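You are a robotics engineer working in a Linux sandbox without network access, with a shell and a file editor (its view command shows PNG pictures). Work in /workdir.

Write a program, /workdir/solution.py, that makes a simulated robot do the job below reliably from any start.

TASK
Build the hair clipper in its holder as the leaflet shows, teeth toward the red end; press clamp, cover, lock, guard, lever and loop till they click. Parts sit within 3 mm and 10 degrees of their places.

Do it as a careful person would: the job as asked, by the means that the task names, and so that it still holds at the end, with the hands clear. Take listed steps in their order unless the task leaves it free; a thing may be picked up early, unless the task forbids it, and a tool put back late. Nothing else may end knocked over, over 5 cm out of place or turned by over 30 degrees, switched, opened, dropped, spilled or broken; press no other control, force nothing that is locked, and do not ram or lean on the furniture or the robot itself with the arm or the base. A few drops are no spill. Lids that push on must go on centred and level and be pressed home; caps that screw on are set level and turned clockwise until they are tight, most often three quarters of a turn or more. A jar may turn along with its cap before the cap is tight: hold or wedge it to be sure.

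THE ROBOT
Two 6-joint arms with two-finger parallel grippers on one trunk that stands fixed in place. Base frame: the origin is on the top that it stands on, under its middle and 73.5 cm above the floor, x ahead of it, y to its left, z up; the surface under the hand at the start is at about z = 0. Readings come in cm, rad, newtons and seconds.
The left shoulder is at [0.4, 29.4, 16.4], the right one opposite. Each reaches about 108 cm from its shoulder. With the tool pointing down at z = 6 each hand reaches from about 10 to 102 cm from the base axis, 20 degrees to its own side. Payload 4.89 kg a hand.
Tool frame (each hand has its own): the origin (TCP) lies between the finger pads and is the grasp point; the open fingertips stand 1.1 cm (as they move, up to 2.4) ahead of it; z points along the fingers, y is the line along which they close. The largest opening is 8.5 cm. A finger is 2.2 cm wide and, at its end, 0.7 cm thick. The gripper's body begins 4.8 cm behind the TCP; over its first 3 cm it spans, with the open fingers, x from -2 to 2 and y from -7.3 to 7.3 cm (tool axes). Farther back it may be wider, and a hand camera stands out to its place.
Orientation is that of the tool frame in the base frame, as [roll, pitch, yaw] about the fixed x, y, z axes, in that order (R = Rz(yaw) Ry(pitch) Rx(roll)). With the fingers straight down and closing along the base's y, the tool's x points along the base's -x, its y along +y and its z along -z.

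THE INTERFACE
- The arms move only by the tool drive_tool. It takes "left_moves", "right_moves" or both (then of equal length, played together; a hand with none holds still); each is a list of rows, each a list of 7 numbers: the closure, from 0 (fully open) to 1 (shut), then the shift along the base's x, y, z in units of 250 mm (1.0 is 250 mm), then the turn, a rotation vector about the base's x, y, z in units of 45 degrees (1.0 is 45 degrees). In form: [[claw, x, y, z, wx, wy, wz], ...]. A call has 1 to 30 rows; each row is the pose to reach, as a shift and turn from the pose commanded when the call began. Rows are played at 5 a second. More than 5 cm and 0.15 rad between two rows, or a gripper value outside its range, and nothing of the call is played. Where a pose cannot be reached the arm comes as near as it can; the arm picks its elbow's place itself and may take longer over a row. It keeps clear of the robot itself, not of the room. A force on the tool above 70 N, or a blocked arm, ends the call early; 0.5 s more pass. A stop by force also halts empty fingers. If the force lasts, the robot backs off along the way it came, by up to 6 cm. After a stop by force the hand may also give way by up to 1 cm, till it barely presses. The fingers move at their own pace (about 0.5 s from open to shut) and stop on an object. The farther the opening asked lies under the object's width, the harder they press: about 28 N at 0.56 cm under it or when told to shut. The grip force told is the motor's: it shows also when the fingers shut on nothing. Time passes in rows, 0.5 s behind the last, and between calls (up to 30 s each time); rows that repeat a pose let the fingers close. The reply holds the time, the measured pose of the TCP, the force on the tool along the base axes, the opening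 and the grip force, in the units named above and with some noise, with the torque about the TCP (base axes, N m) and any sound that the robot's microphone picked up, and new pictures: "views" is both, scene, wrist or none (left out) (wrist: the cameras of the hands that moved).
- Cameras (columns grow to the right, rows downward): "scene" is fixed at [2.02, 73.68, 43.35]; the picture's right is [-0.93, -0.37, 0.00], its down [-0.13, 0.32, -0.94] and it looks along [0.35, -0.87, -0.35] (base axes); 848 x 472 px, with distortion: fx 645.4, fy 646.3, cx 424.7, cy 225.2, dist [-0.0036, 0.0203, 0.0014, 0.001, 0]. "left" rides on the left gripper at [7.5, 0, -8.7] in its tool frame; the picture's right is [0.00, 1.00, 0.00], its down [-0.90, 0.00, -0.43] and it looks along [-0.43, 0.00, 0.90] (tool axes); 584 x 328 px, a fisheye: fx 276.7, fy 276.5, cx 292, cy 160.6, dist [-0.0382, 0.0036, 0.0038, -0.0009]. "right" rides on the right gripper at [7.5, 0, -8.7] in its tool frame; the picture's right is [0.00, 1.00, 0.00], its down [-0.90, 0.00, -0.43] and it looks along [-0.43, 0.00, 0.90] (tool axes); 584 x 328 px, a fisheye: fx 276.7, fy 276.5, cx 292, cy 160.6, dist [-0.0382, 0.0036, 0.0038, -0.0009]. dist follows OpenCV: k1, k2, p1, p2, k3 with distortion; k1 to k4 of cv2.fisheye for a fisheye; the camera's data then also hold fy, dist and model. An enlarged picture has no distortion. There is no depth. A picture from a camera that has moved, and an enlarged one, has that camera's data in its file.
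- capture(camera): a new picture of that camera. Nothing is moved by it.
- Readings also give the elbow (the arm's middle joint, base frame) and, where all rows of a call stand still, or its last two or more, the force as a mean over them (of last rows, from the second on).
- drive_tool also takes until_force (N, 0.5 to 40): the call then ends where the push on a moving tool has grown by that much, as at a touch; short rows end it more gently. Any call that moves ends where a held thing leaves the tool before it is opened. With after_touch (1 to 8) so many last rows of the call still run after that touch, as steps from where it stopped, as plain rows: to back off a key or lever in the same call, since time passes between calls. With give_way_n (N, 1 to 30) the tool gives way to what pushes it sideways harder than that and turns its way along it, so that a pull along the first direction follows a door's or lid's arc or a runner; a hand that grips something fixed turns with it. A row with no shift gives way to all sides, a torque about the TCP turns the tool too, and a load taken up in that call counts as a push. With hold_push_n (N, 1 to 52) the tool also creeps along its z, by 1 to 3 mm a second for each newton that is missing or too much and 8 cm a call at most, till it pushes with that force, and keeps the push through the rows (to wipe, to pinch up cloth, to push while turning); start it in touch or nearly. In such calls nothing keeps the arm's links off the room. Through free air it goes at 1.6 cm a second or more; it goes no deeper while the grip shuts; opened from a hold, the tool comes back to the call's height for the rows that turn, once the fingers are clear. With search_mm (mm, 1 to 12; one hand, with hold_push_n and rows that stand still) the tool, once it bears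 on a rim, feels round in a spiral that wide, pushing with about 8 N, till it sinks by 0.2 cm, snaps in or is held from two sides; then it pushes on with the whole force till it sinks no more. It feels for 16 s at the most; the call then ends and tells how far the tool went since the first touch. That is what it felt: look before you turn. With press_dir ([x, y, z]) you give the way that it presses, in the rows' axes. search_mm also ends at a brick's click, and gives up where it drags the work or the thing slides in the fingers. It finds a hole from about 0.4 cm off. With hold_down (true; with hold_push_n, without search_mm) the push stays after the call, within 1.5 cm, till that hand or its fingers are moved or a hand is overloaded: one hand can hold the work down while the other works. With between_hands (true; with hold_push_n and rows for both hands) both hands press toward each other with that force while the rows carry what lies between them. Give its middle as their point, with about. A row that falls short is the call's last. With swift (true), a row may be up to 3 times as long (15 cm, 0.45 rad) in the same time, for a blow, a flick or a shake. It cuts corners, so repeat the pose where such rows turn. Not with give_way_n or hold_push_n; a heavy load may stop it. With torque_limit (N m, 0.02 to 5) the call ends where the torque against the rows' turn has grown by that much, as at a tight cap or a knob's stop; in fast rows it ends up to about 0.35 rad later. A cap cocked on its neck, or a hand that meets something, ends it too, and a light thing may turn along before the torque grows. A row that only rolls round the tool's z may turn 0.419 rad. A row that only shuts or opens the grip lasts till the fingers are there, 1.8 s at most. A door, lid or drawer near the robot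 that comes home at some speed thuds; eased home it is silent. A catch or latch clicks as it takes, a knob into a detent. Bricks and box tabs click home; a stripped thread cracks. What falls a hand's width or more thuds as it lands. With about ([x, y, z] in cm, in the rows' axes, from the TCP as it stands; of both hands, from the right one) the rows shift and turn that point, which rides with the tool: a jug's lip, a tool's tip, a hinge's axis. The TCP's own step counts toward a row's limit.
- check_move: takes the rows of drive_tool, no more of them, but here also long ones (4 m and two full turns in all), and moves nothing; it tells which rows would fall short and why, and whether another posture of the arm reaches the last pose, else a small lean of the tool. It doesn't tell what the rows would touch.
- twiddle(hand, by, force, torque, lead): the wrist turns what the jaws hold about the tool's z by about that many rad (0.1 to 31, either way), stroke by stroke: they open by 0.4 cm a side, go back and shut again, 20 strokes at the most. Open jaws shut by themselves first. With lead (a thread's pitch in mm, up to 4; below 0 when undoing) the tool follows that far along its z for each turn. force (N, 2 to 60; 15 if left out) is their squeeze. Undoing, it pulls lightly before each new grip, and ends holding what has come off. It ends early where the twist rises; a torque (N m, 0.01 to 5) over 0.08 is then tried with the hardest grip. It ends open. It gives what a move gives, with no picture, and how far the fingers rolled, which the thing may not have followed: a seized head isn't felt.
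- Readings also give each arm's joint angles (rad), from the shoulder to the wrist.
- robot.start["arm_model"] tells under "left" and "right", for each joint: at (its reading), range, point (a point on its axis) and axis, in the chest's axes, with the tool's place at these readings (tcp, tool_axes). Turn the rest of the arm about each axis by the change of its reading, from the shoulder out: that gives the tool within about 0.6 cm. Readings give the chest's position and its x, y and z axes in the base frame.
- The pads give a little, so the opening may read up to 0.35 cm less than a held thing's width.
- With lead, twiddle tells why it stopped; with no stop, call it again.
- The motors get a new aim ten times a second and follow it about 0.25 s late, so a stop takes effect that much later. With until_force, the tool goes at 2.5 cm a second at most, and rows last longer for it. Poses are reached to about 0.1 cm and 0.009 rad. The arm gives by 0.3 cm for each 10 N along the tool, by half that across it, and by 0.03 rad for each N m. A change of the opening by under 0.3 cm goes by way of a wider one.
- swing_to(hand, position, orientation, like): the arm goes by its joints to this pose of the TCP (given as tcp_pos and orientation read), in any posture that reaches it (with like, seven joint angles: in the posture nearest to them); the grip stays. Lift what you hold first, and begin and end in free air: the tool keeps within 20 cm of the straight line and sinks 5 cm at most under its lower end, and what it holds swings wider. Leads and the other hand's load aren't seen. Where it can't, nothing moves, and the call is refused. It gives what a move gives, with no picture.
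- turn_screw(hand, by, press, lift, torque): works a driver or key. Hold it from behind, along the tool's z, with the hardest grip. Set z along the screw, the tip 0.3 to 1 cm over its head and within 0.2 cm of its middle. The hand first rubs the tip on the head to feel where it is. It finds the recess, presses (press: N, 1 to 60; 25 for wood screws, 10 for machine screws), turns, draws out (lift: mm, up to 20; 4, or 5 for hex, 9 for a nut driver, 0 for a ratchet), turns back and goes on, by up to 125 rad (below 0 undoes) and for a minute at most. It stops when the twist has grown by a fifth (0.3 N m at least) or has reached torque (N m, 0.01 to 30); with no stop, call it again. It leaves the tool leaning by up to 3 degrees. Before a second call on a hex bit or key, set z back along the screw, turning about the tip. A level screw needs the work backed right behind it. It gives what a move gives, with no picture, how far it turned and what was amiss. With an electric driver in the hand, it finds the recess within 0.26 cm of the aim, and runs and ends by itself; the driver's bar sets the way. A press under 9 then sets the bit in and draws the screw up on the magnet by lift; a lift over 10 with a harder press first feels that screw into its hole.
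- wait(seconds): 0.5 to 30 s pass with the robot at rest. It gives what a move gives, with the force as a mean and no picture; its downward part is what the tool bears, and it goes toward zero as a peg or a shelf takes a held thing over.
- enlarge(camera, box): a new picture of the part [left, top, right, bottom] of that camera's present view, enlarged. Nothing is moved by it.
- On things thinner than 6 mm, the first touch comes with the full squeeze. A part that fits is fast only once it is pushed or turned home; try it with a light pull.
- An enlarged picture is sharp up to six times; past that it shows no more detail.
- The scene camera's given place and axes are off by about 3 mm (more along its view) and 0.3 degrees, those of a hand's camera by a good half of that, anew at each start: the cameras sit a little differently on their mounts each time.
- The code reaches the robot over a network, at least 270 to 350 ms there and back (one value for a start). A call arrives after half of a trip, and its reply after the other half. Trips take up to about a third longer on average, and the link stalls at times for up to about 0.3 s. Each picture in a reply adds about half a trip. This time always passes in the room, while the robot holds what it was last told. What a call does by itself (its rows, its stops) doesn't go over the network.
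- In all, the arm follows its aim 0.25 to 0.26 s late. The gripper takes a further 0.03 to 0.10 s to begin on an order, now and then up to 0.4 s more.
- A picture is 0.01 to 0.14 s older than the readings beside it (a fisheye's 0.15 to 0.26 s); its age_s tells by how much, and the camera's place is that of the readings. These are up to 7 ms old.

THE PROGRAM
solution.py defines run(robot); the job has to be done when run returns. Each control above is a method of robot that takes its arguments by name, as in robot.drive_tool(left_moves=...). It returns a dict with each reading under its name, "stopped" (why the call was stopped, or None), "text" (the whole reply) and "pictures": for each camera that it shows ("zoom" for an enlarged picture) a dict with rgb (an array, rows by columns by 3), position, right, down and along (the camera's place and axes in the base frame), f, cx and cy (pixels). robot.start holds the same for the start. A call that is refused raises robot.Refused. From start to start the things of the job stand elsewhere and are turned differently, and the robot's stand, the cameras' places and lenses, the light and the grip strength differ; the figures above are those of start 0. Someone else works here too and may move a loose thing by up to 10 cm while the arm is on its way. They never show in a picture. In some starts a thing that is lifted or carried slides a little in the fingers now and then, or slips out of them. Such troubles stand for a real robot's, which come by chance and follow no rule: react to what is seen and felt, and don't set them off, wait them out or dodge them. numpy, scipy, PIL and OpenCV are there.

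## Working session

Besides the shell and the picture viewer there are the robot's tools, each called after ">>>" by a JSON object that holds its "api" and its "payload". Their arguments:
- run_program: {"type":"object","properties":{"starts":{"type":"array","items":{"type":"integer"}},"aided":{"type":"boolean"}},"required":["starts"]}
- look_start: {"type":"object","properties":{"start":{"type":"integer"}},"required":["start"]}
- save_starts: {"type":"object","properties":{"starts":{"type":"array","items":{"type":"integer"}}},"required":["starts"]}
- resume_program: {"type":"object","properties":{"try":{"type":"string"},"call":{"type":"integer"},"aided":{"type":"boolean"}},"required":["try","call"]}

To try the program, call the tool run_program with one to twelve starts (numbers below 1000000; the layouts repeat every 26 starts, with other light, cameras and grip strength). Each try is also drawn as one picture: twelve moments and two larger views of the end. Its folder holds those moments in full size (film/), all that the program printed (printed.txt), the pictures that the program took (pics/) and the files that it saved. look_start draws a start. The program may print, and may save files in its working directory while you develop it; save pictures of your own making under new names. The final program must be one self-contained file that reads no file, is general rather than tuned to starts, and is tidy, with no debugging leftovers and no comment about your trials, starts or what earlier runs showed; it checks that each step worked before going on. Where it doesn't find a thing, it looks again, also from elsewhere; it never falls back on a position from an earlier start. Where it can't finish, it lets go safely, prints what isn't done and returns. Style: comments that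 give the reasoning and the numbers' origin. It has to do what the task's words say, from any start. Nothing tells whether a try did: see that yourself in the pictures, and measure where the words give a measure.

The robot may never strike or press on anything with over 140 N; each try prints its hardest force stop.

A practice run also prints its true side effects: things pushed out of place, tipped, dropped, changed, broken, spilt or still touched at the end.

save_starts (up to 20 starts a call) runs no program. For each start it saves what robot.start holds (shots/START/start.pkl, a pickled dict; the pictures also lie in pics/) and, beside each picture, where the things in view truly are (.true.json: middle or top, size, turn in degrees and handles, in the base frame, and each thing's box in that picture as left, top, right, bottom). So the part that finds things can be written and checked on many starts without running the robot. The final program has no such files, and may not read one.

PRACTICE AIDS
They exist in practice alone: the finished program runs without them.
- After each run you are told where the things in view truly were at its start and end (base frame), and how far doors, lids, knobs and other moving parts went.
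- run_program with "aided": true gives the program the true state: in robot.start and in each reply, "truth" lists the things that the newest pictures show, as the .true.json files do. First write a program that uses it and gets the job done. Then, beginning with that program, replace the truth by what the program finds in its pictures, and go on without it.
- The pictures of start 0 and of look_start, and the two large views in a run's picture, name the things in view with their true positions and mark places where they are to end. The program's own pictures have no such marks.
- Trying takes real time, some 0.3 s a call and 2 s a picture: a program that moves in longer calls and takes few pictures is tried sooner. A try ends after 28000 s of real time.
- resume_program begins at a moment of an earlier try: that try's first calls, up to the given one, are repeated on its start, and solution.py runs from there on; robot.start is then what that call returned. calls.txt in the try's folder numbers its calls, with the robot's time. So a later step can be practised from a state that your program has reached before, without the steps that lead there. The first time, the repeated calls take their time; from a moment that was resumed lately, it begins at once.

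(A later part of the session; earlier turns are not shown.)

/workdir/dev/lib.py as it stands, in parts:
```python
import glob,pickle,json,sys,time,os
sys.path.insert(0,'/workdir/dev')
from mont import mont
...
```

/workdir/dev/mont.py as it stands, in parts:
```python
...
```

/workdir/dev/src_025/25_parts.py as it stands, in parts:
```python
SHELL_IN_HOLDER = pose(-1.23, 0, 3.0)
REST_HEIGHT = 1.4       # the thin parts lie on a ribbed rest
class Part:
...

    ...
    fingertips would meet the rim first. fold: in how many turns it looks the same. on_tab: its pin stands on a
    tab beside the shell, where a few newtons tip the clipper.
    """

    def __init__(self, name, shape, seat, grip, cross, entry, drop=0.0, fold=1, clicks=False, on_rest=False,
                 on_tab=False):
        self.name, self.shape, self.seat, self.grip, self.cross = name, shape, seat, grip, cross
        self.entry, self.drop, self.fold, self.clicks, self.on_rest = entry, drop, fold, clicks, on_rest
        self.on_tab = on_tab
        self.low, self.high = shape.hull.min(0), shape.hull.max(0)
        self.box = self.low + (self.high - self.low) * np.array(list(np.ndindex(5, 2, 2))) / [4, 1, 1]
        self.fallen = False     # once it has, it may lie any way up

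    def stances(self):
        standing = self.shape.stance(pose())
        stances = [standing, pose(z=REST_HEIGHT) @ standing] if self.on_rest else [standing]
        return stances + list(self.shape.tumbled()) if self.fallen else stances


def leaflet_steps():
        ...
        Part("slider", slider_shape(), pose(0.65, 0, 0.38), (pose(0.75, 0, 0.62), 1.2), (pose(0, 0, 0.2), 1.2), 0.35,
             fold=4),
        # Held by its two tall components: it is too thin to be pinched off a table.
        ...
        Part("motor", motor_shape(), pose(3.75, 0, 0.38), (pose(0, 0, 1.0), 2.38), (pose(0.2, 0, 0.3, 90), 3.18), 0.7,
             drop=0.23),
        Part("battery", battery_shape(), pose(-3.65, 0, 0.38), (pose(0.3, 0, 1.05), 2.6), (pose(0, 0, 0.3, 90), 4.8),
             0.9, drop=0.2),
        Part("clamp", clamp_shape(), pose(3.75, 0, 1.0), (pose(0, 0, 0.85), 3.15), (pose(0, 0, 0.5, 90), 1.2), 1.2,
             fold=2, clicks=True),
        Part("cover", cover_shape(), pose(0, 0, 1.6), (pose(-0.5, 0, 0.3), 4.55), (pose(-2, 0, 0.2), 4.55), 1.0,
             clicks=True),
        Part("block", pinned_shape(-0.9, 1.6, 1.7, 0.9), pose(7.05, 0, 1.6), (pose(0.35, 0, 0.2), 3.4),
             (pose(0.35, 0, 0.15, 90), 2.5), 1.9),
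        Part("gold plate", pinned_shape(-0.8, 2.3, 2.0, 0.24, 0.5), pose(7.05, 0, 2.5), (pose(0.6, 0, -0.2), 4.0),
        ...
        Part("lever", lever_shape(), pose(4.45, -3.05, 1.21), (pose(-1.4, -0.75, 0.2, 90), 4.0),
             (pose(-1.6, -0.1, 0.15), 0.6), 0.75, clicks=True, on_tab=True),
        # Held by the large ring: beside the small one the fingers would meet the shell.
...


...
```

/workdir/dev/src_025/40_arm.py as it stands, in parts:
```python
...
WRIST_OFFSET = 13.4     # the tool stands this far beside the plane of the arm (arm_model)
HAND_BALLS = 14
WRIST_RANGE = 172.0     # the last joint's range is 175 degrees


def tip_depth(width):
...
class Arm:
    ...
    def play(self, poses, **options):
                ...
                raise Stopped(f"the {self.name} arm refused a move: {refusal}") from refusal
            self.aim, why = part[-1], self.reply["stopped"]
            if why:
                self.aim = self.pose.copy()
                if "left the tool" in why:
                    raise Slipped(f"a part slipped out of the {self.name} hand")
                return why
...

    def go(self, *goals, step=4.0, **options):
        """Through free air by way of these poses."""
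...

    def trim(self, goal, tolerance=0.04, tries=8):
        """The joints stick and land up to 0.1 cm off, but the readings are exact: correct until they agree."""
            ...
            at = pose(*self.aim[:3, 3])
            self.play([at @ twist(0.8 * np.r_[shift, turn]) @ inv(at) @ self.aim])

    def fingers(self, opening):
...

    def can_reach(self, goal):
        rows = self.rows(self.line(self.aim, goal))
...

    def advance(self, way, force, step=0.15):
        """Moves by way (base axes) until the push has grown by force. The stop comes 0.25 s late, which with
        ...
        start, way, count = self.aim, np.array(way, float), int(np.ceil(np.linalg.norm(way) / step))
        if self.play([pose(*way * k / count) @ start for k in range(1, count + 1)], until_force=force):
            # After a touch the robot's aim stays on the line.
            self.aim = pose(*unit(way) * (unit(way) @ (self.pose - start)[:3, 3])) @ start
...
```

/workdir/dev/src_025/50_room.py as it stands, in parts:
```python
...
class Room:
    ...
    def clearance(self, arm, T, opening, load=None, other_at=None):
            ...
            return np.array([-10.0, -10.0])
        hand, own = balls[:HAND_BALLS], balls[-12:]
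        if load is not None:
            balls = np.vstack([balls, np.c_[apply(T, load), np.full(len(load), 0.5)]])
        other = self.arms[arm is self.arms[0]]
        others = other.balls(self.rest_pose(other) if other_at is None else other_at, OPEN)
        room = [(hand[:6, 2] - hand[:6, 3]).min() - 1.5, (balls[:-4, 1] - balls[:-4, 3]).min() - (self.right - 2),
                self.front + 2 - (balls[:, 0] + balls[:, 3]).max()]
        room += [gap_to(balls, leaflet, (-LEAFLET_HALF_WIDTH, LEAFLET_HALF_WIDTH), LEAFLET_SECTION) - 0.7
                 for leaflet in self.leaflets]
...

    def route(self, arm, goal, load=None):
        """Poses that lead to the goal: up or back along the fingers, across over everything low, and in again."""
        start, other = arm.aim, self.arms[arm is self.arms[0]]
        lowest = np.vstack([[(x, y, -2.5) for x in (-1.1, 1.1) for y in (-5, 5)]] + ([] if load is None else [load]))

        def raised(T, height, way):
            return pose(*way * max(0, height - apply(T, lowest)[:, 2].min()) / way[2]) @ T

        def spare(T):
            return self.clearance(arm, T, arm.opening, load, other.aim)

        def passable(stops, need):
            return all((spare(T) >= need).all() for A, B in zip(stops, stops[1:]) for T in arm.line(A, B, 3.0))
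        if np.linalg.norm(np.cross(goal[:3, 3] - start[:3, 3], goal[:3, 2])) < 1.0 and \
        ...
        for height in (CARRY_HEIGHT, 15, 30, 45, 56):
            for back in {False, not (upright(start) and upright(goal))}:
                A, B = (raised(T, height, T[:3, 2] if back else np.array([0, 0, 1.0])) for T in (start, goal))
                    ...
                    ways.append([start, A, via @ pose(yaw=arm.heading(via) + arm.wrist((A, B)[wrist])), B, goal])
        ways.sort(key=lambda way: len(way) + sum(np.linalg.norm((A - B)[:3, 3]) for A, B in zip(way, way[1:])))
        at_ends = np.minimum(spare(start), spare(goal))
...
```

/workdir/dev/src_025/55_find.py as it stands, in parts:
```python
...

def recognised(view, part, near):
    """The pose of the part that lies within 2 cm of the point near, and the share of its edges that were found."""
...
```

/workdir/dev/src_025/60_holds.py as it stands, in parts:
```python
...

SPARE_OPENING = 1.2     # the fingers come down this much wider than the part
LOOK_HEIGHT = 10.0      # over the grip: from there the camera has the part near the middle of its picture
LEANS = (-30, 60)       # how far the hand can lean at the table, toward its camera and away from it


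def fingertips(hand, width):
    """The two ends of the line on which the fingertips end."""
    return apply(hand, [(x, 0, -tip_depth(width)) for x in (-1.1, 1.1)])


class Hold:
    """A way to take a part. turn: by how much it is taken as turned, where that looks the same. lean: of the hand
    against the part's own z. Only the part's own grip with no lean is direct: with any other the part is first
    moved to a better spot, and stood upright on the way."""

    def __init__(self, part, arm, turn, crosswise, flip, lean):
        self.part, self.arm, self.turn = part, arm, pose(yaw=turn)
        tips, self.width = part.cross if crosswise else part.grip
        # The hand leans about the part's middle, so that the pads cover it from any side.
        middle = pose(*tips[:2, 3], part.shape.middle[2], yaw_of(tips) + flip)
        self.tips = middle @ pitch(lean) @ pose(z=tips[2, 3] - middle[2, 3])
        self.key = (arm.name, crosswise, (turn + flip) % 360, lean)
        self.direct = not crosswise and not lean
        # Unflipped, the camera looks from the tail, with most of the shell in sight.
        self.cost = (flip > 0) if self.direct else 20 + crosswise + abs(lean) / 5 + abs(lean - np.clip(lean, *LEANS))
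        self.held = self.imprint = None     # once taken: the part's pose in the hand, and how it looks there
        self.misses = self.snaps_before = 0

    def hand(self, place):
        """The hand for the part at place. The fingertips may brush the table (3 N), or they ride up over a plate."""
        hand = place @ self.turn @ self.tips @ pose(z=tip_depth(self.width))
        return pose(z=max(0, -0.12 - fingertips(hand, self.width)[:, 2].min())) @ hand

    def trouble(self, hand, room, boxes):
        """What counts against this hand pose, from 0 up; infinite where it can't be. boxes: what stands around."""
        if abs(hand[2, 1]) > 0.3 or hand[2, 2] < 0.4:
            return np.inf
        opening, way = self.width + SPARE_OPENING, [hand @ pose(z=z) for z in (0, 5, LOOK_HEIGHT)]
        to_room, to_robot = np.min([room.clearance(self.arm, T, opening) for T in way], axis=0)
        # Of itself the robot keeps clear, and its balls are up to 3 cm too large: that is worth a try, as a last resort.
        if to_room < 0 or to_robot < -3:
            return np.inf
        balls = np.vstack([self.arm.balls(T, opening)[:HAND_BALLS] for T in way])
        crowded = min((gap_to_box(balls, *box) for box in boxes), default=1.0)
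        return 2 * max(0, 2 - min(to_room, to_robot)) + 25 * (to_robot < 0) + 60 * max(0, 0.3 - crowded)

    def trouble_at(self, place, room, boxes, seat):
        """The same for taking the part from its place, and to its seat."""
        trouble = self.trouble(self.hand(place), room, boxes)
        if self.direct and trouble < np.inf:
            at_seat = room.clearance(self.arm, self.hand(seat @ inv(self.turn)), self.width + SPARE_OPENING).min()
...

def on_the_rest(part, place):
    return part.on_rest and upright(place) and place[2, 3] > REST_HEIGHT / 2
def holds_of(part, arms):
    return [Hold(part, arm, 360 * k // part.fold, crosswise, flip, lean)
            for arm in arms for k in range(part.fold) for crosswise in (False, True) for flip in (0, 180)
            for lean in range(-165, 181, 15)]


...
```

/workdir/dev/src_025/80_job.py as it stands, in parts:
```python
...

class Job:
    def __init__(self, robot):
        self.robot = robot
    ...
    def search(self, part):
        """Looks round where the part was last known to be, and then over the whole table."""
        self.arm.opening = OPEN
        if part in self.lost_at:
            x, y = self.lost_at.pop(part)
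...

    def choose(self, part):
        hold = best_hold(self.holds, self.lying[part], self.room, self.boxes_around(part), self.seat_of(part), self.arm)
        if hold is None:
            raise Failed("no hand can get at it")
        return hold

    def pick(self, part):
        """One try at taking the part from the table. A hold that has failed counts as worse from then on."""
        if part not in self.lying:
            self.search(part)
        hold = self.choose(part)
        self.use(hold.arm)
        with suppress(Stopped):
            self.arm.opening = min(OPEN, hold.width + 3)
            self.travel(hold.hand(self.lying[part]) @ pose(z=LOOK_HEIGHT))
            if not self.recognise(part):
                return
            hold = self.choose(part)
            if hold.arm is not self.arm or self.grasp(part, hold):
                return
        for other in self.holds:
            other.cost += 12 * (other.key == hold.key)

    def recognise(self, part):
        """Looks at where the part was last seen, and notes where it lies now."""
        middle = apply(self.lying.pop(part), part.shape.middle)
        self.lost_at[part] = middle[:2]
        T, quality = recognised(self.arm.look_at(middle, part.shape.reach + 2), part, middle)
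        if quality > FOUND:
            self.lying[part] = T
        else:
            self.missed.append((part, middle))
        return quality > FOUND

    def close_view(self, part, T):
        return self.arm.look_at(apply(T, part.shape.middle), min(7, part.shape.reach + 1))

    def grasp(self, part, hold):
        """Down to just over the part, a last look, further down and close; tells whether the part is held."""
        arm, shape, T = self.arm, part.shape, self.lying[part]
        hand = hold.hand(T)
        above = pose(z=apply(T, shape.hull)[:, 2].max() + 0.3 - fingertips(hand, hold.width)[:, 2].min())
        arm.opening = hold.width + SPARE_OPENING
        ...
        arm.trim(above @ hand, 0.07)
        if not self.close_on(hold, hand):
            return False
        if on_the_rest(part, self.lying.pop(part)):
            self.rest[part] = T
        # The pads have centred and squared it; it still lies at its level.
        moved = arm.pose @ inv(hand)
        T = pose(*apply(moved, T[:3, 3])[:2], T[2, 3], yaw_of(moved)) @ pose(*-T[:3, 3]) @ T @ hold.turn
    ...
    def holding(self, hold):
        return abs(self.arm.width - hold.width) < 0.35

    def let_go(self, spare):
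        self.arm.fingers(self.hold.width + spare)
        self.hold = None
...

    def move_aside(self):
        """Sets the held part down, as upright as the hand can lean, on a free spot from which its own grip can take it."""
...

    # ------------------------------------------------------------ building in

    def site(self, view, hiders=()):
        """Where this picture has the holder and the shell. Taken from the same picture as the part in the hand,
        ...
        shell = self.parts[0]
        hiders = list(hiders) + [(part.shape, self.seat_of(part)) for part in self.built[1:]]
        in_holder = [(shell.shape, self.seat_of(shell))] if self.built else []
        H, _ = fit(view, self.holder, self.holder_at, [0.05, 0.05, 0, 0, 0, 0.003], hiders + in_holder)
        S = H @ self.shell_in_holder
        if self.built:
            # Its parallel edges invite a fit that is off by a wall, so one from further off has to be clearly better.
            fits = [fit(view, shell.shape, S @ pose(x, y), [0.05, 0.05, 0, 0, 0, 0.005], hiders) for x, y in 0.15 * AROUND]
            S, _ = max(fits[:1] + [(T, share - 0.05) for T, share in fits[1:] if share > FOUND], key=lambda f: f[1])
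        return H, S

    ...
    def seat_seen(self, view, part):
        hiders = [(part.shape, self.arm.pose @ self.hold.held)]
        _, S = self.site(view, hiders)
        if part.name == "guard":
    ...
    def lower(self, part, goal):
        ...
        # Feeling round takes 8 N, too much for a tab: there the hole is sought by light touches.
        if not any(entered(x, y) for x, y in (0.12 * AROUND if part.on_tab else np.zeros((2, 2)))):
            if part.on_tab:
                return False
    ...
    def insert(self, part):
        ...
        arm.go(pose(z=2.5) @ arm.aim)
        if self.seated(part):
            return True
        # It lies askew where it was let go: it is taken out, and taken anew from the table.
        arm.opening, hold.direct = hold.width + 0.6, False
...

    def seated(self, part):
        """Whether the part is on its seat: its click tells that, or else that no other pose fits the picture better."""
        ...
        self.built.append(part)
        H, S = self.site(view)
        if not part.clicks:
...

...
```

```bash
cd /workdir && cat > /tmp/ed.py <<'EOF'
import re
def sub(f,a,b):
    p='/workdir/src/'+f; t=open(p).read()
    assert t.count(a)==1,(f,t.count(a),a[:60]); open(p,'w').write(t.replace(a,b))
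def block(f,start,end,new):
    """replace from start marker up to (not including) end marker"""
    p='/workdir/src/'+f; t=open(p).read()
    assert t.count(start)==1,(f,t.count(start),start); i=t.index(start); j=len(t) if end is None else t.index(end,i+len(start))
    open(p,'w').write(t[:i]+new+t[j:])
EOF
cp /tmp/ed.py dev/ed.py; cat > /tmp/e1.py <<'EOF'
import sys; sys.path.insert(0,'/workdir/dev')
from ed import *
A='40_arm.py'
sub(A,'''            self.aim, why = part[-1], self.reply["stopped"]
            if why:
''','''            self.aim, why = part[-1], self.reply["stopped"]
            if not why and OUT_OF_REACH in self.reply["text"]:      # that, too, ends a call
                why = OUT_OF_REACH
            if why:
''')
sub(A,'''WRIST_RANGE = 172.0     # the last joint's range is 175 degrees
''','''WRIST_RANGE = 172.0     # the last joint's range is 175 degrees
OUT_OF_REACH = "out of reach"
''')
block(A,'    def go(self','    def trim(','''    def path(self, goals, step=4.0):
        poses = [self.aim]
        for goal in goals:
            poses += self.line(poses[-1], goal, step)
        return poses[1:]

    def can_reach(self, *goals):
        """Whether the robot, which knows its own body best, would get through these poses."""
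        poses = self.path(goals)
        rows = self.rows(poses[::-1 - len(poses) // 30][::-1])
        with suppress(self.robot.Refused):
            return "fall short" not in self.robot.check_move(**{self.name + "_moves": rows})["text"]
        return False

    def go(self, *goals, step=4.0, **options):
        """Through free air by way of these poses."""
        why = self.play(self.path(goals, step) + [goals[-1]], **options)
        if why not in (None, OUT_OF_REACH) or np.linalg.norm(self.pose[:3, 3] - goals[-1][:3, 3]) > 1.0:
            self.aim = self.pose.copy()
            raise Stopped(f"the {self.name} hand did not get where it should: {why}")

''')
sub(A,'''            self.play([at @ twist(0.8 * np.r_[shift, turn]) @ inv(at) @ self.aim])
''','''            if self.play([at @ twist(0.8 * np.r_[shift, turn]) @ inv(at) @ self.aim]):
                return
''')
block(A,'    def can_reach(self, goal):','    def advance(','')
sub(A,'''        if self.play([pose(*way * k / count) @ start for k in range(1, count + 1)], until_force=force):
''','''        why = self.play([pose(*way * k / count) @ start for k in range(1, count + 1)], until_force=force)
        if why not in (None, OUT_OF_REACH):
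''')
R='50_room.py'
sub(R,'''        hand, own = balls[:HAND_BALLS], balls[-12:]
''','''        hand, own, body = balls[:HAND_BALLS], balls[-12:], np.delete(balls[:-4], FINGER_BALLS, axis=0)
''')
sub(R,'''        room = [(hand[:6, 2] - hand[:6, 3]).min() - 1.5, (balls[:-4, 1] - balls[:-4, 3]).min() - (self.right - 2),
                self.front + 2 - (balls[:, 0] + balls[:, 3]).max()]
''','''        # The table's height is known exactly, so a little room toward it is as good as much elsewhere.
        room = [4 * ((body[:, 2] - body[:, 3]).min() - 1.4), (balls[:-4, 1] - balls[:-4, 3]).min() - (self.right - 2),
                self.front + 2 - (balls[:, 0] + balls[:, 3]).max()]
''')
sub(R,'''            balls = np.vstack([balls, np.c_[apply(T, load), np.full(len(load), 0.5)]])
''','''            balls = np.vstack([np.c_[apply(T, load), np.full(len(load), 0.5)], balls])
''')
sub(A,'HAND_BALLS = 14\n','HAND_BALLS, FINGER_BALLS = 14, slice(6, 14)\n')
block(R,'    def route(','        def spare(T)','''    def route(self, arm, goal, load=None):
        """Poses that lead to the goal: back along the fingers and up, across over everything low, and in again."""
        start, other = arm.aim, self.arms[arm is self.arms[0]]
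        lowest = np.vstack([[(x, y, -2.5) for x in (-1.1, 1.1) for y in (-5, 5)]] + ([] if load is None else [load]))

        def raised(T, height, way):
            return pose(*way * max(0, height - apply(T, lowest)[:, 2].min()) / way[2]) @ T

        def leaving(T, height):
            stops = [T] if upright(T) else [T, raised(T, 4, T[:3, 2])]
            return stops + [raised(stops[-1], height, np.array([0, 0, 1.0]))]

''')
block(R,'''            for back in {False''','        ways.sort(','''            out, down = leaving(start, height), leaving(goal, height)[::-1]
            ways.append(out + down)
            for x, y, wrist in np.ndindex(3, 5, 2):
                via = pose(20 + 10 * x, 12 * y - 24, max(height + 2.5, min(out[-1][2, 3], down[0][2, 3])))
                ways.append(out + [via @ pose(yaw=arm.heading(via) + arm.wrist((out[-1], down[0])[wrist]))] + down)
''')
EOF
python3 /tmp/e1.py; sed -n 55,100p src/50_room.py
```

```text
        # The table's height is known exactly, so a little room toward it is as good as much elsewhere.
        room = [4 * ((body[:, 2] - body[:, 3]).min() - 1.4), (balls[:-4, 1] - balls[:-4, 3]).min() - (self.right - 2),
                self.front + 2 - (balls[:, 0] + balls[:, 3]).max()]
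        room += [gap_to(balls, leaflet, (-LEAFLET_HALF_WIDTH, LEAFLET_HALF_WIDTH), LEAFLET_SECTION) - 0.7
                 for leaflet in self.leaflets]
        # The margins toward the robot's own parts are those at which check_move begins to object.
        robot = [gap_between(balls, others) - 2.0, gap_between(balls, PEDESTAL), gap_between(hand, own) - 2.0]
        return np.array([min(room), min(robot)])

    def ease(self, arm, T):
        """For choosing among poses that would all serve: the room to spare, of which 1 cm is enough."""
        return min(1, *self.clearance(arm, T, OPEN))

    def route(self, arm, goal, load=None):
        """Poses that lead to the goal: back along the fingers and up, across over everything low, and in again."""
        start, other = arm.aim, self.arms[arm is self.arms[0]]
        lowest = np.vstack([[(x, y, -2.5) for x in (-1.1, 1.1) for y in (-5, 5)]] + ([] if load is None else [load]))

        def raised(T, height, way):
            return pose(*way * max(0, height - apply(T, lowest)[:, 2].min()) / way[2]) @ T

        def leaving(T, height):
            stops = [T] if upright(T) else [T, raised(T, 4, T[:3, 2])]
            return stops + [raised(stops[-1], height, np.array([0, 0, 1.0]))]

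        def spare(T):
            return self.clearance(arm, T, arm.opening, load, other.aim)

        def passable(stops, need):
            return all((spare(T) >= need).all() for A, B in zip(stops, stops[1:]) for T in arm.line(A, B, 3.0))
        if np.linalg.norm(np.cross(goal[:3, 3] - start[:3, 3], goal[:3, 2])) < 1.0 and \
                np.linalg.norm(untwist(inv(start) @ goal)[3:]) < 0.2:
            return [goal]
        ways = []
        for height in (CARRY_HEIGHT, 15, 30, 45, 56):
            out, down = leaving(start, height), leaving(goal, height)[::-1]
            ways.append(out + down)
            for x, y, wrist in np.ndindex(3, 5, 2):
                via = pose(20 + 10 * x, 12 * y - 24, max(height + 2.5, min(out[-1][2, 3], down[0][2, 3])))
                ways.append(out + [via @ pose(yaw=arm.heading(via) + arm.wrist((out[-1], down[0])[wrist]))] + down)
        ways.sort(key=lambda way: len(way) + sum(np.linalg.norm((A - B)[:3, 3]) for A, B in zip(way, way[1:])))
        at_ends = np.minimum(spare(start), spare(goal))
        for enough, less in ((1.0, 0.3), (0.0, 0.6), (-1.0, 1.0)):
            for way in ways:
                if passable(way, np.minimum(enough, at_ends - less)):
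                    return way[1:]
```

```bash
cd /workdir && cat > /tmp/e2.py <<'EOF'
import sys; sys.path.insert(0,'/workdir/dev')
from ed import *
H='60_holds.py'
block(H,'SPARE_OPENING = 1.2','def fingertips','''SPARE_OPENING = 1.2     # the fingers come down this much wider than the part
LOOK_HEIGHT = 10.0      # over the grip: from there the camera has the part near the middle of its picture
LEANS = (-30, 60)       # how far the hand can lean at the table, toward its camera and away from it
FINGER_WIDTH = 2.2


''')
sub(H,'for x in (-1.1, 1.1)])','for x in (-FINGER_WIDTH / 2, FINGER_WIDTH / 2)])\n\n\ndef can_lean(hand):\n    """Whether a hand at the table can stand like this, give or take the stance of a part that lies on a bevel."""\n    lean = np.degrees(np.arctan2(-hand[2, 0], hand[2, 2]))\n    return abs(hand[2, 1]) < 0.3 and LEANS[0] - 8 < lean < LEANS[1] + 8')
block(H,'class Hold:','def on_the_rest','''class Hold:
    """A way to take a part. turn: by how much it is taken as turned, where that looks the same. lean: of the hand
    against the part's own z. skew: of the fingers against the part's sides; they square it as they close. Only
    the part's own grip with no lean or skew is direct: with any other the part is first moved to a better spot,
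    and stood upright on the way."""

    def __init__(self, part, arm, turn, crosswise, flip, lean, skew):
        self.part, self.arm, self.turn = part, arm, pose(yaw=turn)
        tips, self.width = part.cross if crosswise else part.grip
        # The hand leans about the part's middle, so that the pads cover it from any side.
        middle = pose(*tips[:2, 3], part.shape.middle[2], yaw_of(tips) + flip + skew)
        self.tips = middle @ pitch(lean) @ pose(z=tips[2, 3] - middle[2, 3])
        self.widest = (self.width + FINGER_WIDTH * np.sin(np.radians(abs(skew)))) / np.cos(np.radians(skew))
        self.opening = self.widest + SPARE_OPENING
        self.key = (arm.name, crosswise, (turn + flip + skew) % 360, lean)
        self.direct = not (crosswise or lean or skew)
        # Unflipped, the camera looks from the tail, with most of the shell in sight.
        self.cost = int(flip > 0) if self.direct else \\
            20 + crosswise + abs(lean) / 5 + abs(lean - np.clip(lean, *LEANS)) + abs(skew) / 2
        self.held = self.imprint = None     # once taken: the part's pose in the hand, and how it looks there
        self.misses = self.snaps_before = 0

    def hand(self, place):
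        """The hand for the part at place. The fingertips may brush the table (3 N), or they ride up over a plate."""
        hand = place @ self.turn @ self.tips @ pose(z=tip_depth(self.width))
        return pose(z=max(0, -0.12 - fingertips(hand, self.width)[:, 2].min())) @ hand

    def approach(self, place):
        """The hand's way in: where it looks from, where it looks again, just over the part, and at it."""
        hand = self.hand(place)
        top = apply(place, self.part.shape.hull)[:, 2].max()
        above = pose(z=top + 0.3 - fingertips(hand, self.width)[:, 2].min()) @ hand
        return hand @ pose(z=LOOK_HEIGHT), above @ pose(z=1.2), above, hand

    def trouble(self, hand, room, boxes):
        """What counts against this hand pose, from 0 up; infinite where it can't be. boxes: what stands around."""
        if not can_lean(hand):
            return np.inf
        way = [hand @ pose(z=z) for z in (0, 5, LOOK_HEIGHT)]
        to_room, to_robot = np.min([room.clearance(self.arm, T, self.opening) for T in way], axis=0)
        # The robot's balls are up to 3 cm too large, and it tells itself what it can't reach: worth asking, at last.
        if to_room < 0 or to_robot < -3:
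            return np.inf
        balls = np.vstack([self.arm.balls(T, self.opening)[:-4] for T in way])
        crowded = min((gap_to_box(balls, *box) for box in boxes), default=1.0)
        return 2 * max(0, 2 - min(to_room, to_robot)) + 25 * (to_robot < 0) + 60 * max(0, 0.3 - crowded)

    def trouble_at(self, place, room, boxes, seat):
        """The same for taking the part from its place, and to its seat."""
        trouble = self.trouble(self.hand(place), room, boxes)
        if self.direct and trouble < np.inf:
            at_seat = room.clearance(self.arm, self.hand(seat @ inv(self.turn)), self.opening).min()
            trouble += 2 * max(0, 2 - at_seat) if at_seat > 0 else np.inf
        return trouble

    def setting_down(self, leans):
        """The hand that has the held part on the table, as near to upright as these leans allow, and the stance
        that the part then takes. From up to 30 degrees off, it tips onto its foot by itself."""
        stance, upright_at = self.part.shape.stance, np.degrees(np.arctan2(-self.held[0, 2], self.held[2, 2]))
        wanted = (wrap(upright_at + turn) for turn in (0, 90, -90, 180))
        resting_at = next((lean for lean in wanted if leans[0] - 31 < lean < leans[1] + 31), upright_at)
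        hand = stance(pitch(np.clip(resting_at, *leans)) @ self.held) @ inv(self.held)
        hand = pose(z=max(0, -fingertips(hand, self.width)[:, 2].min())) @ hand
        return hand, stance(pitch(resting_at) @ self.held)


''')
sub(H,'''    return [Hold(part, arm, 360 * k // part.fold, crosswise, flip, lean)
            for arm in arms for k in range(part.fold) for crosswise in (False, True) for flip in (0, 180)
            for lean in range(-165, 181, 15)]
''','''    return [Hold(part, arm, 360 * k // part.fold, crosswise, flip, lean, skew)
            for arm in arms for k in range(part.fold) for crosswise in (False, True) for flip in (0, 180)
            for lean in range(-165, 181, 15) for skew in (0, 22, -22)]
''')
EOF
python3 /tmp/e2.py
```

```text
(no output)
```

```bash
cd /workdir && cat > /tmp/e3.py <<'EOF'
import sys; sys.path.insert(0,'/workdir/dev')
from ed import *
J='80_job.py'
block(J,'    def choose(self','    def close_view(','''    def choose(self, part):
        """The best hold that the robot, too, finds in reach; its arm is then the one at work."""
        place, boxes = self.lying[part], self.boxes_around(part)
        while hold := best_hold(self.holds, place, self.room, boxes, self.seat_of(part), self.arm):
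            self.use(hold.arm)
            self.arm.opening, (look, *rest) = hold.opening, hold.approach(place)
            with suppress(Stopped):
                if self.arm.can_reach(*self.room.route(self.arm, look), *rest):
                    return hold
            self.holds = [other for other in self.holds if other.key != hold.key]
        self.holds = holds_of(part, self.arms)
        self.lose(part, doubt=True)
        return None

    def lose(self, part, doubt):
        """The part is to be sought anew. doubt: what was taken for it may be something else."""
        middle = apply(self.lying.pop(part), part.shape.middle)
        self.lost_at[part] = middle[:2]
        if doubt:
            self.missed.append((part, middle))

    def back_off(self):
        """Leaves a spot on the table along the fingers, with their opening as it is."""
        if self.arm.aim[2, 3] < 6:
            self.arm.go(self.arm.aim @ pose(z=8), step=3.0)

    def pick(self, part):
        """One try at taking the part from the table. A hold that has failed counts as worse from then on."""
        self.back_off()
        if part not in self.lying:
            self.search(part)
        hold = self.choose(part)
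        if hold is None:
            return
        with suppress(Stopped):
            self.arm.opening = min(OPEN, hold.width + 3)
            self.travel(hold.approach(self.lying[part])[0])
            looker = self.arm
            again = self.recognise(part) and self.choose(part)
            if not again or self.arm is not looker:     # each arm goes by what its own camera sees
                return
            hold = again
            if self.grasp(part, hold):
                return
        for other in self.holds:
            other.cost += 12 * (other.key == hold.key)
        if part.fallen and part in self.lying:
            self.lose(part, doubt=False)

    def recognise(self, part):
        """Looks at where the part was last seen, and notes where it lies now."""
        view = self.arm.look_at(apply(self.lying[part], part.shape.middle), part.shape.reach + 2)
        T, quality = recognised(view, part, self.lying[part])
        if quality > FOUND:
            self.lying[part] = T
        else:
            self.lose(part, doubt=True)
        return quality > FOUND

''')
block(J,'''        hand = hold.hand(T)
        above = pose(z=apply''','''        if not self.close_on(hold, hand):
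            return False
        if on_the''','''        self.travel(hold.approach(T)[1], until_force=8)
        T, quality = fit(self.close_view(part, T), shape, T, [0.2, 0.2, 0, 0, 0, 0.05], about=shape.pivot(T))
        if quality < FOUND:
            return False
        _, _, above, hand = hold.approach(T)
        arm.go(above)
        arm.trim(above, 0.07)
''')
sub(J,'''            self.rest[part] = T
''','''            self.rest[part] = T
        part.taken_from.append(apply(T, shape.middle))
''')
sub(J,'        return abs(self.arm.width - hold.width) < 0.35','        return hold.width - 0.35 < self.arm.width < hold.widest + 0.35')
sub(J,'self.arm.fingers(self.hold.width + spare)','self.arm.fingers(self.hold.widest + spare)')
block(J,'    def move_aside(self','    # ------------------------------------------------------------ building in','''    def free_spots(self, hand, resting, choosy):
        """Spots for the held part, the nearest first. choosy: only those where the best next hold is easy, and
        away from where the part has been taken from, as it may have been out of reach there."""
        arm, hold, part = self.arm, self.hold, self.hold.part
        boxes, seat, load = self.boxes_around(part), self.seat_of(part), apply(hold.held, part.box)
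        following = [other for other in self.holds if can_lean(other.hand(resting))]
        least = min((other.cost for other in following), default=0)
        following = [other for other in following if other.cost < least + 1]
        spots = [(np.hypot(*(arm.pose[:2, 3] - (x, y))) + abs(turn) / 30, pose(x, y, 0, yaw_of(arm.pose) + turn))
                 for x in range(14, 53, 3) for y in range(-33, 34, 3) for turn in range(-135, 181, 45)]
        for _, spot in sorted(spots, key=lambda spot: spot[0]):
            if choosy and min(np.hypot(*(spot[:2, 3] - point[:2])) for point in part.taken_from) < 6:
                continue
            balls = np.c_[apply(spot @ resting, part.box), np.full(len(part.box), 3.0 if choosy else 1.5)]
            if any(gap_to_box(balls, *box) < 0 for box in boxes) or hold.trouble(spot @ hand, self.room, boxes) > 3:
                continue
            if choosy and all(other.trouble_at(spot @ resting, self.room, boxes, seat) > 1 for other in following):
                continue
            with suppress(Stopped):
                if arm.can_reach(*self.room.route(arm, pose(z=2) @ spot @ hand, load), spot @ hand):
                    yield spot

    def move_aside(self):
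        """Sets the held part down on a free spot, as near to upright as the hand can lean."""
        arm, hold, part = self.arm, self.hold, self.hold.part
        self.back_off()
        self.holds = holds_of(part, self.arms)
        for leans, choosy in ((LEANS, True), (LEANS, False), ((0, 0), False)):
            hand, resting = hold.setting_down(leans)
            spot = next(self.free_spots(hand, resting, choosy), None)
            if spot is not None:
                break
        else:
            raise Failed("there is no free spot to set it down")
        self.travel(pose(z=2) @ spot @ hand)
        arm.advance([0, 0, -2.3], 3)
        part.fallen |= not upright(arm.pose @ hold.held) or arm.pose[2, 3] > hand[2, 3] + 0.5
        self.let_go(SPARE_OPENING)
        self.lying[part] = spot @ resting

''')
block(J,'''            # Its parallel edges invite''','        return H, S','''            # It has 0.1 cm of play. Its parallel edges invite a fit that is off by a wall's thickness, so any
            # other than the one from where it was last seen has to be clearly better.
            centred = H @ SHELL_IN_HOLDER
            starts = [(S, 0)] + [(centred @ pose(x, y), 0.05) for x, y in 0.1 * AROUND]
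            fits = [(*fit(view, shell.shape, T, [0.05, 0.05, 0, 0, 0, 0.005], hiders), margin) for T, margin in starts]
            fits = [(T, share - margin) for T, share, margin in fits
                    if np.linalg.norm((T - centred)[:2, 3]) < 0.17 and (share > FOUND or not margin)]
            S, _ = max(fits, key=lambda f: f[1], default=(centred, 0))
''')
sub(J,'''        if not any(entered(x, y) for x, y in (0.12 * AROUND if part.on_tab else np.zeros((2, 2)))):
''','''        tries = spiral(9, 0.05, 2.0 * self.hold.misses) if part.on_tab else np.zeros((2, 2))
        if not any(entered(x, y) for x, y in tries):
''')
sub(J,'''class Job:
''','''def spiral(count, step, phase):
    """Points spread evenly from the middle outward, as the seeds of a sunflower."""
    turns = 2.4 * np.arange(count) + phase
    return step * np.sqrt(np.arange(count))[:, None] * np.c_[np.cos(turns), np.sin(turns)]


class Job:
''')
sub(J,'''        if self.seated(part):
            return True
''','''        if part.clicks or self.seated(part):
            self.built.append(part)
            return True
''')
block(J,'    def seated(self','    def press_again','''    def seated(self, part):
        """Whether a part that has no click is on its seat: no other pose may fit the picture better."""
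        shape, view = part.shape, self.site_view(part, apply(self.seat_of(part), part.shape.middle))
        H, S = self.site(view, self.built + [part])
        T, quality = fit(view, shape, S @ part.seat, [0.15, 0.15, 0, 0.02, 0.02, 0.05])
        for roll, tilt in ((0, 0), (0.2, 0), (-0.2, 0), (0, 0.2), (0, -0.2)):
            about = shape.pivot(T) @ twist([0, 0, 0.3 if roll or tilt else part.entry, roll, tilt, 0])
            U, better = fit(view, shape, about @ inv(shape.pivot(T)) @ T, [0.2, 0.2, 0.05, 0.05, 0.05, 0.05],
                            about=about)
            if quality < 0.3 or better > quality + 0.1 and apart(shape, U, T) > 0.3:
                return False
        self.shell_in_holder = inv(H) @ S
        return True

''')
sub(J,'def site(self, view, hiders=()):','def site(self, view, built, hiders=()):')
sub(J,'for part in self.built[1:]]\n        in_holder = [(shell.shape, self.seat_of(shell))] if self.built else []','for part in built[1:]]\n        in_holder = [(shell.shape, self.seat_of(shell))] if built else []')
sub(J,'''        if self.built:
            # It has''','''        if built:
            # It has''')
sub(J,'_, S = self.site(view, hiders)','_, S = self.site(view, self.built, hiders)')
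sub(J,'''        self.arm.opening = OPEN
        if part in self.lost_at:''','''        if sum(missed is part for missed, _ in self.missed) > 6:
            raise Failed("it is not to be found where a hand can get at it")
        self.arm.opening = OPEN
        if part in self.lost_at:''')
P='25_parts.py'
sub(P,'pose(-1.23, 0, 3.0)','pose(-1.26, 0, 3.0)')
sub(P,'''tab beside the shell, where a few newtons tip the clipper.
''','''tab beside the shell, where a few newtons tip the clipper. rolls: by how many quarter turns it can have tumbled
    and be told from upright, and be stood up again.
''')
sub(P,'''                 on_tab=False):''','''                 on_tab=False, rolls=0):''')
sub(P,'        self.on_tab = on_tab\n','        self.on_tab, self.rolls = on_tab, rolls\n')
sub(P,'''may lie any way up
''','''may lie any way up
        self.taken_from = []
''')
sub(P,'''        return stances + list(self.shape.tumbled()) if self.fallen else stances
''','''        if self.fallen and self.rolls:
            stances += [T for T in self.shape.tumbled() if self.rolls == 2 or T[2, 2] > -0.7]
        return stances
''')
sub(P,'             fold=4),','             fold=4, rolls=1),')
sub(P,'drop=0.23),','drop=0.23, rolls=1),')
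sub(P,'0.9, drop=0.2),','0.9, drop=0.2, rolls=2),')
sub(P,'''1.2,
             fold=2, clicks=True),''','''1.2,
             fold=2, clicks=True, rolls=2),''')
sub(P,'2.5), 1.9),','2.5), 1.9, rolls=1),')
sub(P,'''0.45,
             fold=2, clicks=True),''','''0.45,
             fold=2, clicks=True, rolls=2),''')
sub(P,'''0.65,
             clicks=True),''','''0.65,
             clicks=True, rolls=2),''')
sub(P,'0.6), 0.75, clicks=True, on_tab=True),','0.6), 0.75, clicks=True, on_tab=True, rolls=2),')
sub(P,'''             0.75, clicks=True, on_tab=True),''','''             0.75, clicks=True, on_tab=True, rolls=1),''')
F='55_find.py'
block(F,'def recognised(',None,'''def recognised(view, part, before):
    """The pose of the part within 2 cm of where it was before, and the share of its edges that were found."""
    shape, near = part.shape, pose(*apply(before, part.shape.middle)[:2])

    def share(found):
        """In doubt, the part lies the same way up as before."""
        return found[1] + 0.04 * (found[0][:3, 2] @ before[:3, 2] > 0.8)

    def support(found):
        """A stance that shows few edges fits by chance more easily than one that shows many."""
        return (share(found) - 0.3) * np.sqrt(len(view.edges_of(shape, found[0])[0]))
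    best = max((place_of(view, shape, near @ stance, 2, np.arange(0, 360, 4.0)) for stance in part.stances()),
               key=support)
    # Look-alikes can crowd the true pose out of a scan, so each quarter turn gets a chance of its own.
    fits = [place_of(view, shape, best[0], 0.7, (turn - 3, turn, turn + 3)) for turn in (0, 90, 180, 270)]
    T, quality = max(best, *fits, key=share)
    return (contact_first(view, part, T) if part.name == "battery" else T), quality


def contact_first(view, battery, T):
    """A half turn about any of its axes changes the battery in little but where its gold contact is."""
    contact, middle = np.array([(2.1, 0, 1.93), (2.41, 0, 1.2), (2.3, 0.75, 1.82), (2.3, -0.75, 1.82)]), pose(z=0.95)

    def goldness(U):
        colours = log_colours(view, apply(U, contact)[None])[0][0]
        return (colours[:, 0] - colours[:, 2]) @ ~battery.shape.hides(contact, apply(inv(U), view.camera[:3, 3]))
    flips = [(1, 1, 1), (-1, -1, 1)] + [(1, -1, -1), (-1, 1, -1)] * battery.fallen
    return max((T @ middle @ np.diag([*flip, 1.0]) @ inv(middle) for flip in flips), key=goldness)
''')
EOF
python3 /tmp/e3.py && ./mk && sed -i 's/T,q=recognised(v,p,np.array(t\[.centre.\])+\[.3,-.3,0\])/T,q=recognised(v,p,pose(.3,-.3)@tp(t,p))/' dev/t36.py && time python3 dev/t36.py '02[35]_start*' '*'
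```

```text
228
runs/023_start17/115_lever_recognise.pkl [0.51 0.53 0.67]
runs/023_start17/117_lever_recognise.pkl [0.5  0.62 0.46]
runs/023_start17/118_lever_recognise.pkl [0.49 0.45 0.35]
runs/023_start17/120_lever_recognise.pkl [0.5  0.62 0.31]
runs/023_start17/121_lever_recognise.pkl [ 0.48  0.5  -0.32]
runs/023_start17/123_lever_recognise.pkl [0.47 0.6  0.02]
runs/023_start17/124_lever_recognise.pkl [0.46 0.54 0.41]
runs/023_start17/126_lever_recognise.pkl [ 0.62  0.63 -0.13]
runs/023_start17/127_lever_recognise.pkl [0.53 0.51 0.49]
runs/023_start17/128_lever_recognise.pkl [0.65 0.59 0.55]
runs/023_start17/130_lever_recognise.pkl [ 0.39  1.09 -0.74]
runs/023_start17/132_lever_recognise.pkl [ 0.37  0.41 -0.55]
runs/023_start17/134_lever_recognise.pkl [ 0.38  1.   -0.2 ]
runs/023_start17/136_lever_recognise.pkl [0.39 1.06 0.32]
runs/023_start17/138_lever_recognise.pkl [0.41 1.   0.39]
runs/023_start17/140_lever_recognise.pkl [ 0.39  1.07 -0.48]
runs/023_start17/142_lever_recognise.pkl [ 0.38  1.02 -2.22]
runs/023_start17/144_lever_recognise.pkl [ 0.38  1.   -1.56]
runs/023_start17/146_lever_recognise.pkl [ 0.39  0.97 -0.17]
runs/023_start17/148_lever_recognise.pkl [0.39 1.04 0.33]
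runs/023_start17/150_lever_recognise.pkl [ 0.4   0.96 -0.93]
runs/023_start17/152_lever_recognise.pkl [ 0.4   1.04 -1.35]
runs/023_start17/154_lever_recognise.pkl [ 0.38  1.03 -1.46]
runs/023_start17/156_lever_recognise.pkl [ 0.38  1.05 -0.34]
real	3m46.039s
user	4m35.491s
sys	0m3.197s
```

```bash
cd /workdir && dev/lg 023_start17 lever 200 | head -24; python3 dev/mont.py v/a.png 3 400 runs/023_start17/115_lever_recognise.jpg runs/023_start17/126_lever_recognise.jpg runs/023_start17/140_lever_recognise.jpg; cat dev/lay.py; ls shots
```

```text
== lever t 898 call 401 cpu 157
 recognise True q [0.72 0.7 0.47] at [17.4, 25.5, 0.6] err [-0. 0.] 1 tilt 0 est 0
 grasp ('right', False, 0, 0) w 3.99 [ 0.019 -0.014 -0.003 0.002 -0.005 -0.007] 141
 in fingers True [ 0. -0.01 0. -0. -0. 0. ] q0 0.73 max 0.74 w 3.99
 [936 419] TOUCH [-1.1, -0.2, 3.9] 3.99
 [939 421] TOUCH [-1.7, 0.6, 3.1] 3.99
 [954 422] went: [-0.46, 0.14, -1.07] SANK [0.1, 0.4, 3.2] 3.99
 [956 423] TOUCH [-2.0, 0.1, 1.6] 3.99
 lower False off [-0.25 -0.36 -0.06] F [-2.4 -1.3 12.3] w 3.99
 in fingers True [ 0.02 -0. -0. 0. -0. 0. ] q0 0.71 max 0.72 w 3.99
 [965 429] TOUCH [0.4, 0.2, 1.2] 3.99
 [972 434] TOUCH [-0.8, 0.6, 1.6] 3.99
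 [990 435] went: [-0.2, 0.01, -0.61] [-2.5, -2.2, 9.2] 3.99
 lower False off [-0.04 -0.17 -0.42] F [-3.8 -3.1 15.5] w 3.99
 [994 438] heard: snap [-0.6, 0.5, -2.1] 3.99
 in fingers True [ 0.04 -0. 0. 0. -0. 0. ] q0 0.46 max 0.57 w 3.99
 [1007 449] TOUCH [-0.2, -1.2, -0.3] 3.99
 [1009 450] TOUCH [1.2, 0.9, 0.2] 3.99
 [1011 451] TOUCH [-0.5, -0.1, -0.6] 3.99
 lower False off [ 0.04 0.01 -0. ] F [-0.5 -0.1 -0.6] w 3.99
 [1016 453] TOUCH [0.0, 0.2, -1.6] 3.99
 moved aside [25.5 3. 4.2] lean 0
 recognise True q [0.47 0.47 0.39] at [25.6, 1.8, 1.2] err [ 0.2 -0.1] 1 tilt 21 est 0
 [1026 457] TOUCH [0.6, -0.7, 0.1] 5.17
import json,glob,numpy as np,cv2,sys
sys.path.insert(0,'dev')
from mont import mont
def truth(s):
    T={}
    for f in sorted(glob.glob('shots/%d/pics/*.true.json'%s)):
        for t in json.load(open(f))['things']: T[t['name']]=t
    return T
if __name__=='__main__':
  I=[]
  for s in range(26):
    T=truth(s)
    if not T: continue
    im=np.full((330,480,3),40,np.uint8); k=3.3
    P=lambda x,y:(int(270-y*k),int(270-x*k))
    for c,r in(((0,0),4),((6,42),7.5),((6,-42),7.5)): cv2.circle(im,P(*c),int(r*k),(90,90,90),-1)
    for n,t in T.items():
        a=np.radians(t['yaw']); R=np.array([[np.cos(a),-np.sin(a)],[np.sin(a),np.cos(a)]])
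        Q=np.array([[1,1],[1,-1],[-1,-1],[-1,1]])*np.array(t['size'][:2])/2@R.T+t['centre'][:2]
        cv2.polylines(im,[np.array([P(*q) for q in Q])],True,(0,255,255) if 'leaf' in n else (255,255,255))
        if 'plate' not in n or 'lock' in n: cv2.putText(im,n.split()[-1][:3] if 'guard' not in n else 'gua',P(t['centre'][0]+2,t['centre'][1]),0,.35,(0,255,0))
    cv2.putText(im,'%d (%d)'%(s,len(T)),(5,20),0,.6,(0,0,255),2); I.append(im)
  mont(I[:16],4,'v/a.png'); mont(I[16:],4,'v/b.png')
0
1
10
11
12
13
14
15
16
17
18
19
2
20
22
23
24
25
3
4
5
6
7
8
9
```

```bash
cd /workdir && cat > dev/t44.py <<'EOF'
from fake import *
import multiprocessing as mp
def setup(n):
    f=Fake(n); f.Refused=KeyError; f.check_move=lambda **k:{'text':''}
    j=Job(f); T=truth(n)
    j.room.leaflets=[pose(*t['centre'][:2],0,t['yaw']) for k,t in T.items() if 'leaflet' in k]
    if not j.room.leaflets: return None
    j.room.front=apply(j.room.leaflets[0],LEAFLET_CORNERS)[:,0].max(); j.room.right=-52
    h=[t for k,t in T.items() if 'holder' in k][0]; j.holder_at=pose(*h['centre'][:2],0,h['yaw'])
    j.lying={p:tp(T[NAMES[p.name]],p) for p in j.parts if NAMES[p.name] in T}
    return j
def one(n):
    j=setup(n); out=[]
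    if j is None: return ['%d no leaflet'%n]
    for p in j.parts:
        if p not in j.lying: continue
        T=j.lying[p]; p.fallen=True; j.holds=holds_of(p,j.arms); s=''
        for k,st in enumerate(p.stances()):
            if p.on_rest and k: continue
            place=T if k==0 else pose(*apply(T,p.shape.middle)[:2],0,yaw_of(T))@st
            steps=[]; j.lying[p]=place; p.taken_from=[]; t0=time.time()
            for _ in range(5):
                h=best_hold(j.holds,j.lying[p],j.room,j.boxes_around(p),j.seat_of(p),j.arm)
                if h is None: steps.append('NONE'); break
                if h.direct: steps.append('ok'); break
                j.arm=h.arm; o=j.arms[j.arm is j.arms[0]]; o.aim=o.pose=j.room.rest_pose(o)
                hand=h.hand(j.lying[p]); h.held=inv(hand)@j.lying[p]@h.turn; j.hold=h; p.taken_from.append(apply(j.lying[p],p.shape.middle))
                j.arm.aim=j.arm.pose=hand@pose(z=8); j.arm.opening=h.width-.8
                for w,(leans,choosy) in enumerate(((LEANS, True), (LEANS, False), ((0, 0), False))):
                    hd,rs=h.setting_down(leans); spot=next(j.free_spots(hd,rs,choosy),None)
                    if spot is not None: break
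                steps.append('%s%d%s'%('x' if h.key[1] else '',h.key[3],'!'*w)+('s' if h.widest>h.width else '')); j.hold=None
                if spot is None: steps.append('NOSPOT'); break
                j.lying[p]=spot@rs
            if k or steps!=['ok']: s+=' [%d:%s%s]'%(np.degrees(np.arccos(np.clip(st[2,2],-1,1))),','.join(steps),' %.0fs'%(time.time()-t0) if time.time()-t0>8 else '')
        j.lying.pop(p)
        if p.on_rest: j.rest[p]=T
        if s: out.append('%d %s%s'%(n,p.name,s))
    return out
if __name__=='__main__':
    for o in mp.Pool(2).map(one,[int(a) for a in sys.argv[1:]]): print('\n'.join(o))
EOF
time python3 dev/t44.py 18 25 23 11
```

```text
multiprocessing.pool.RemoteTraceback: 
"""
Traceback (most recent call last):
  File "/workdir/dev/t44.py", line 13, in one
    j=setup(n); out=[]
  File "/workdir/dev/t44.py", line 9, in setup
    h=[t for k,t in T.items() if 'holder' in k][0]; j.holder_at=pose(*h['centre'][:2],0,h['yaw'])
      ~~~~~~~~~~~~~~~~~~~~~~~~~~~~~~~~~~~~~~~~~^^^
IndexError: list index out of range
"""

The above exception was the direct cause of the following exception:

Traceback (most recent call last):
  File "/workdir/dev/t44.py", line 41, in <module>
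    for o in mp.Pool(2).map(one,[int(a) for a in sys.argv[1:]]): print('\n'.join(o))
             ~~~~~~~~~~~~~~^^^^^^^^^^^^^^^^^^^^^^^^^^^^^^^^^^^^
IndexError: list index out of range

real	0m1.528s
user	0m0.992s
sys	0m0.117s
```

```bash
cd /workdir && python3 - <<'EOF'
t=open('dev/t44.py').read()
i=t.index('def setup'); k=t.index('def one')
t=t[:i]+'''from t17 import job
def setup(n):
    j,_=job(sorted(glob.glob('runs/*_start%d/state_shell.pkl'%n))[-1].split('/')[1],'shell'); j.robot.Refused=KeyError; j.robot.check_move=lambda **k:{'text':''}
    return j
'''+t[k:]
open('dev/t44.py','w').write(t)
EOF
time python3 dev/t44.py 18 25 23 11
```

```text
18 slider [89:60,ok] [89:60,ok] [89:-60,ok] [89:60,ok]
18 motor [98:x-45,ok] [81:x75,ok] [89:60,ok] [89:60,ok]
18 battery [179:-120,-30,ok] [89:x60,ok] [89:x75,ok] [89:-30,ok] [89:-30,ok]
18 clamp [179:x150,x-30,ok] [89:90,ok] [89:75,ok]
18 block [89:90,ok] [89:60,ok]
18 lock [179:-120,-30,ok] [89:-30,ok] [89:75,ok]
18 guard [178:-120,-30,ok] [89:-30,ok]
18 lever [176:180!s,60s,ok 12s] [89:-75,-30,ok] [89:90,ok]
18 loop [0:x-30,ok] [89:x135,x-30,ok] [89:x-30,ok] [89:-30,ok]
25 slider [89:-30,ok] [89:-30,ok] [89:90,ok] [89:90,ok]
25 motor [98:x90,ok] [81:x75,ok] [89:60,ok] [89:75,ok]
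25 battery [0:x-30,ok] [179:x-120,x-30,ok] [89:x-30,ok] [89:x-105,x-30,ok] [89:60,ok] [89:-90,-30,ok]
25 clamp [179:150,-30,ok 15s] [89:60,ok] [89:75,ok]
25 block [0:x0,ok] [89:105,-30,ok] [89:75,ok]
25 lock [179:x150,x-30,ok] [89:-60,ok] [89:-75,-30,ok]
25 guard [0:-30,ok] [178:-120,-30,ok] [89:-105,-30,ok]
25 lever [176:150,-30,ok] [89:60s,ok] [89:60,ok]
25 loop [89:x-30,ok] [89:x-30,ok] [89:-90,-30,ok]
23 slider [89:60,ok] [89:x60,ok] [89:-45,ok] [89:60,ok]
23 motor [98:x-45,ok] [81:x75,ok 9s] [89:-30,ok] [89:90,ok]
23 battery [179:-120,-30,ok] [89:x90,ok] [89:x75,ok] [89:-30,ok] [89:105,-30,ok]
23 clamp [179:x-120,x-30,ok] [89:90,ok] [89:60,ok]
23 block [89:60,ok] [89:-30,ok]
23 lock [179:x-120,x-30,ok] [89:-105,-30,ok] [89:75,ok]
23 guard [178:-120,-30,ok] [89:60,ok 28s]
23 lever [176:x-120,x-30,ok] [89:90,ok] [89:-45,ok]
23 loop [89:x60,ok] [89:x-30,ok] [89:-30,ok]
11 slider [89:60,ok] [89:90,ok] [89:75,ok] [89:60,ok]
11 motor [0:-15,ok] [98:x120,x-30,ok] [81:x-30,ok] [89:60,ok] [89:105,-30,ok]
11 battery [179:150,-30,ok] [89:x75,ok] [89:x60,ok] [89:60,ok] [89:60,ok]
11 clamp [179:-120,-30,ok] [89:-30,ok] [89:90,ok]
11 block [89:60,ok] [89:-60,ok]
11 lock [179:x-120,x-30,ok] [89:-60,ok] [89:60,ok]
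11 guard [0:x-30,ok] [178:x150,x-30,ok] [89:-30,ok]
11 lever [176:-120,-30,ok] [89:-30,ok] [89:90,ok]
11 loop [89:x-30,ok] [89:x-60,ok] [89:60,ok]
real	1m31.413s
user	1m56.856s
sys	0m0.148s
```

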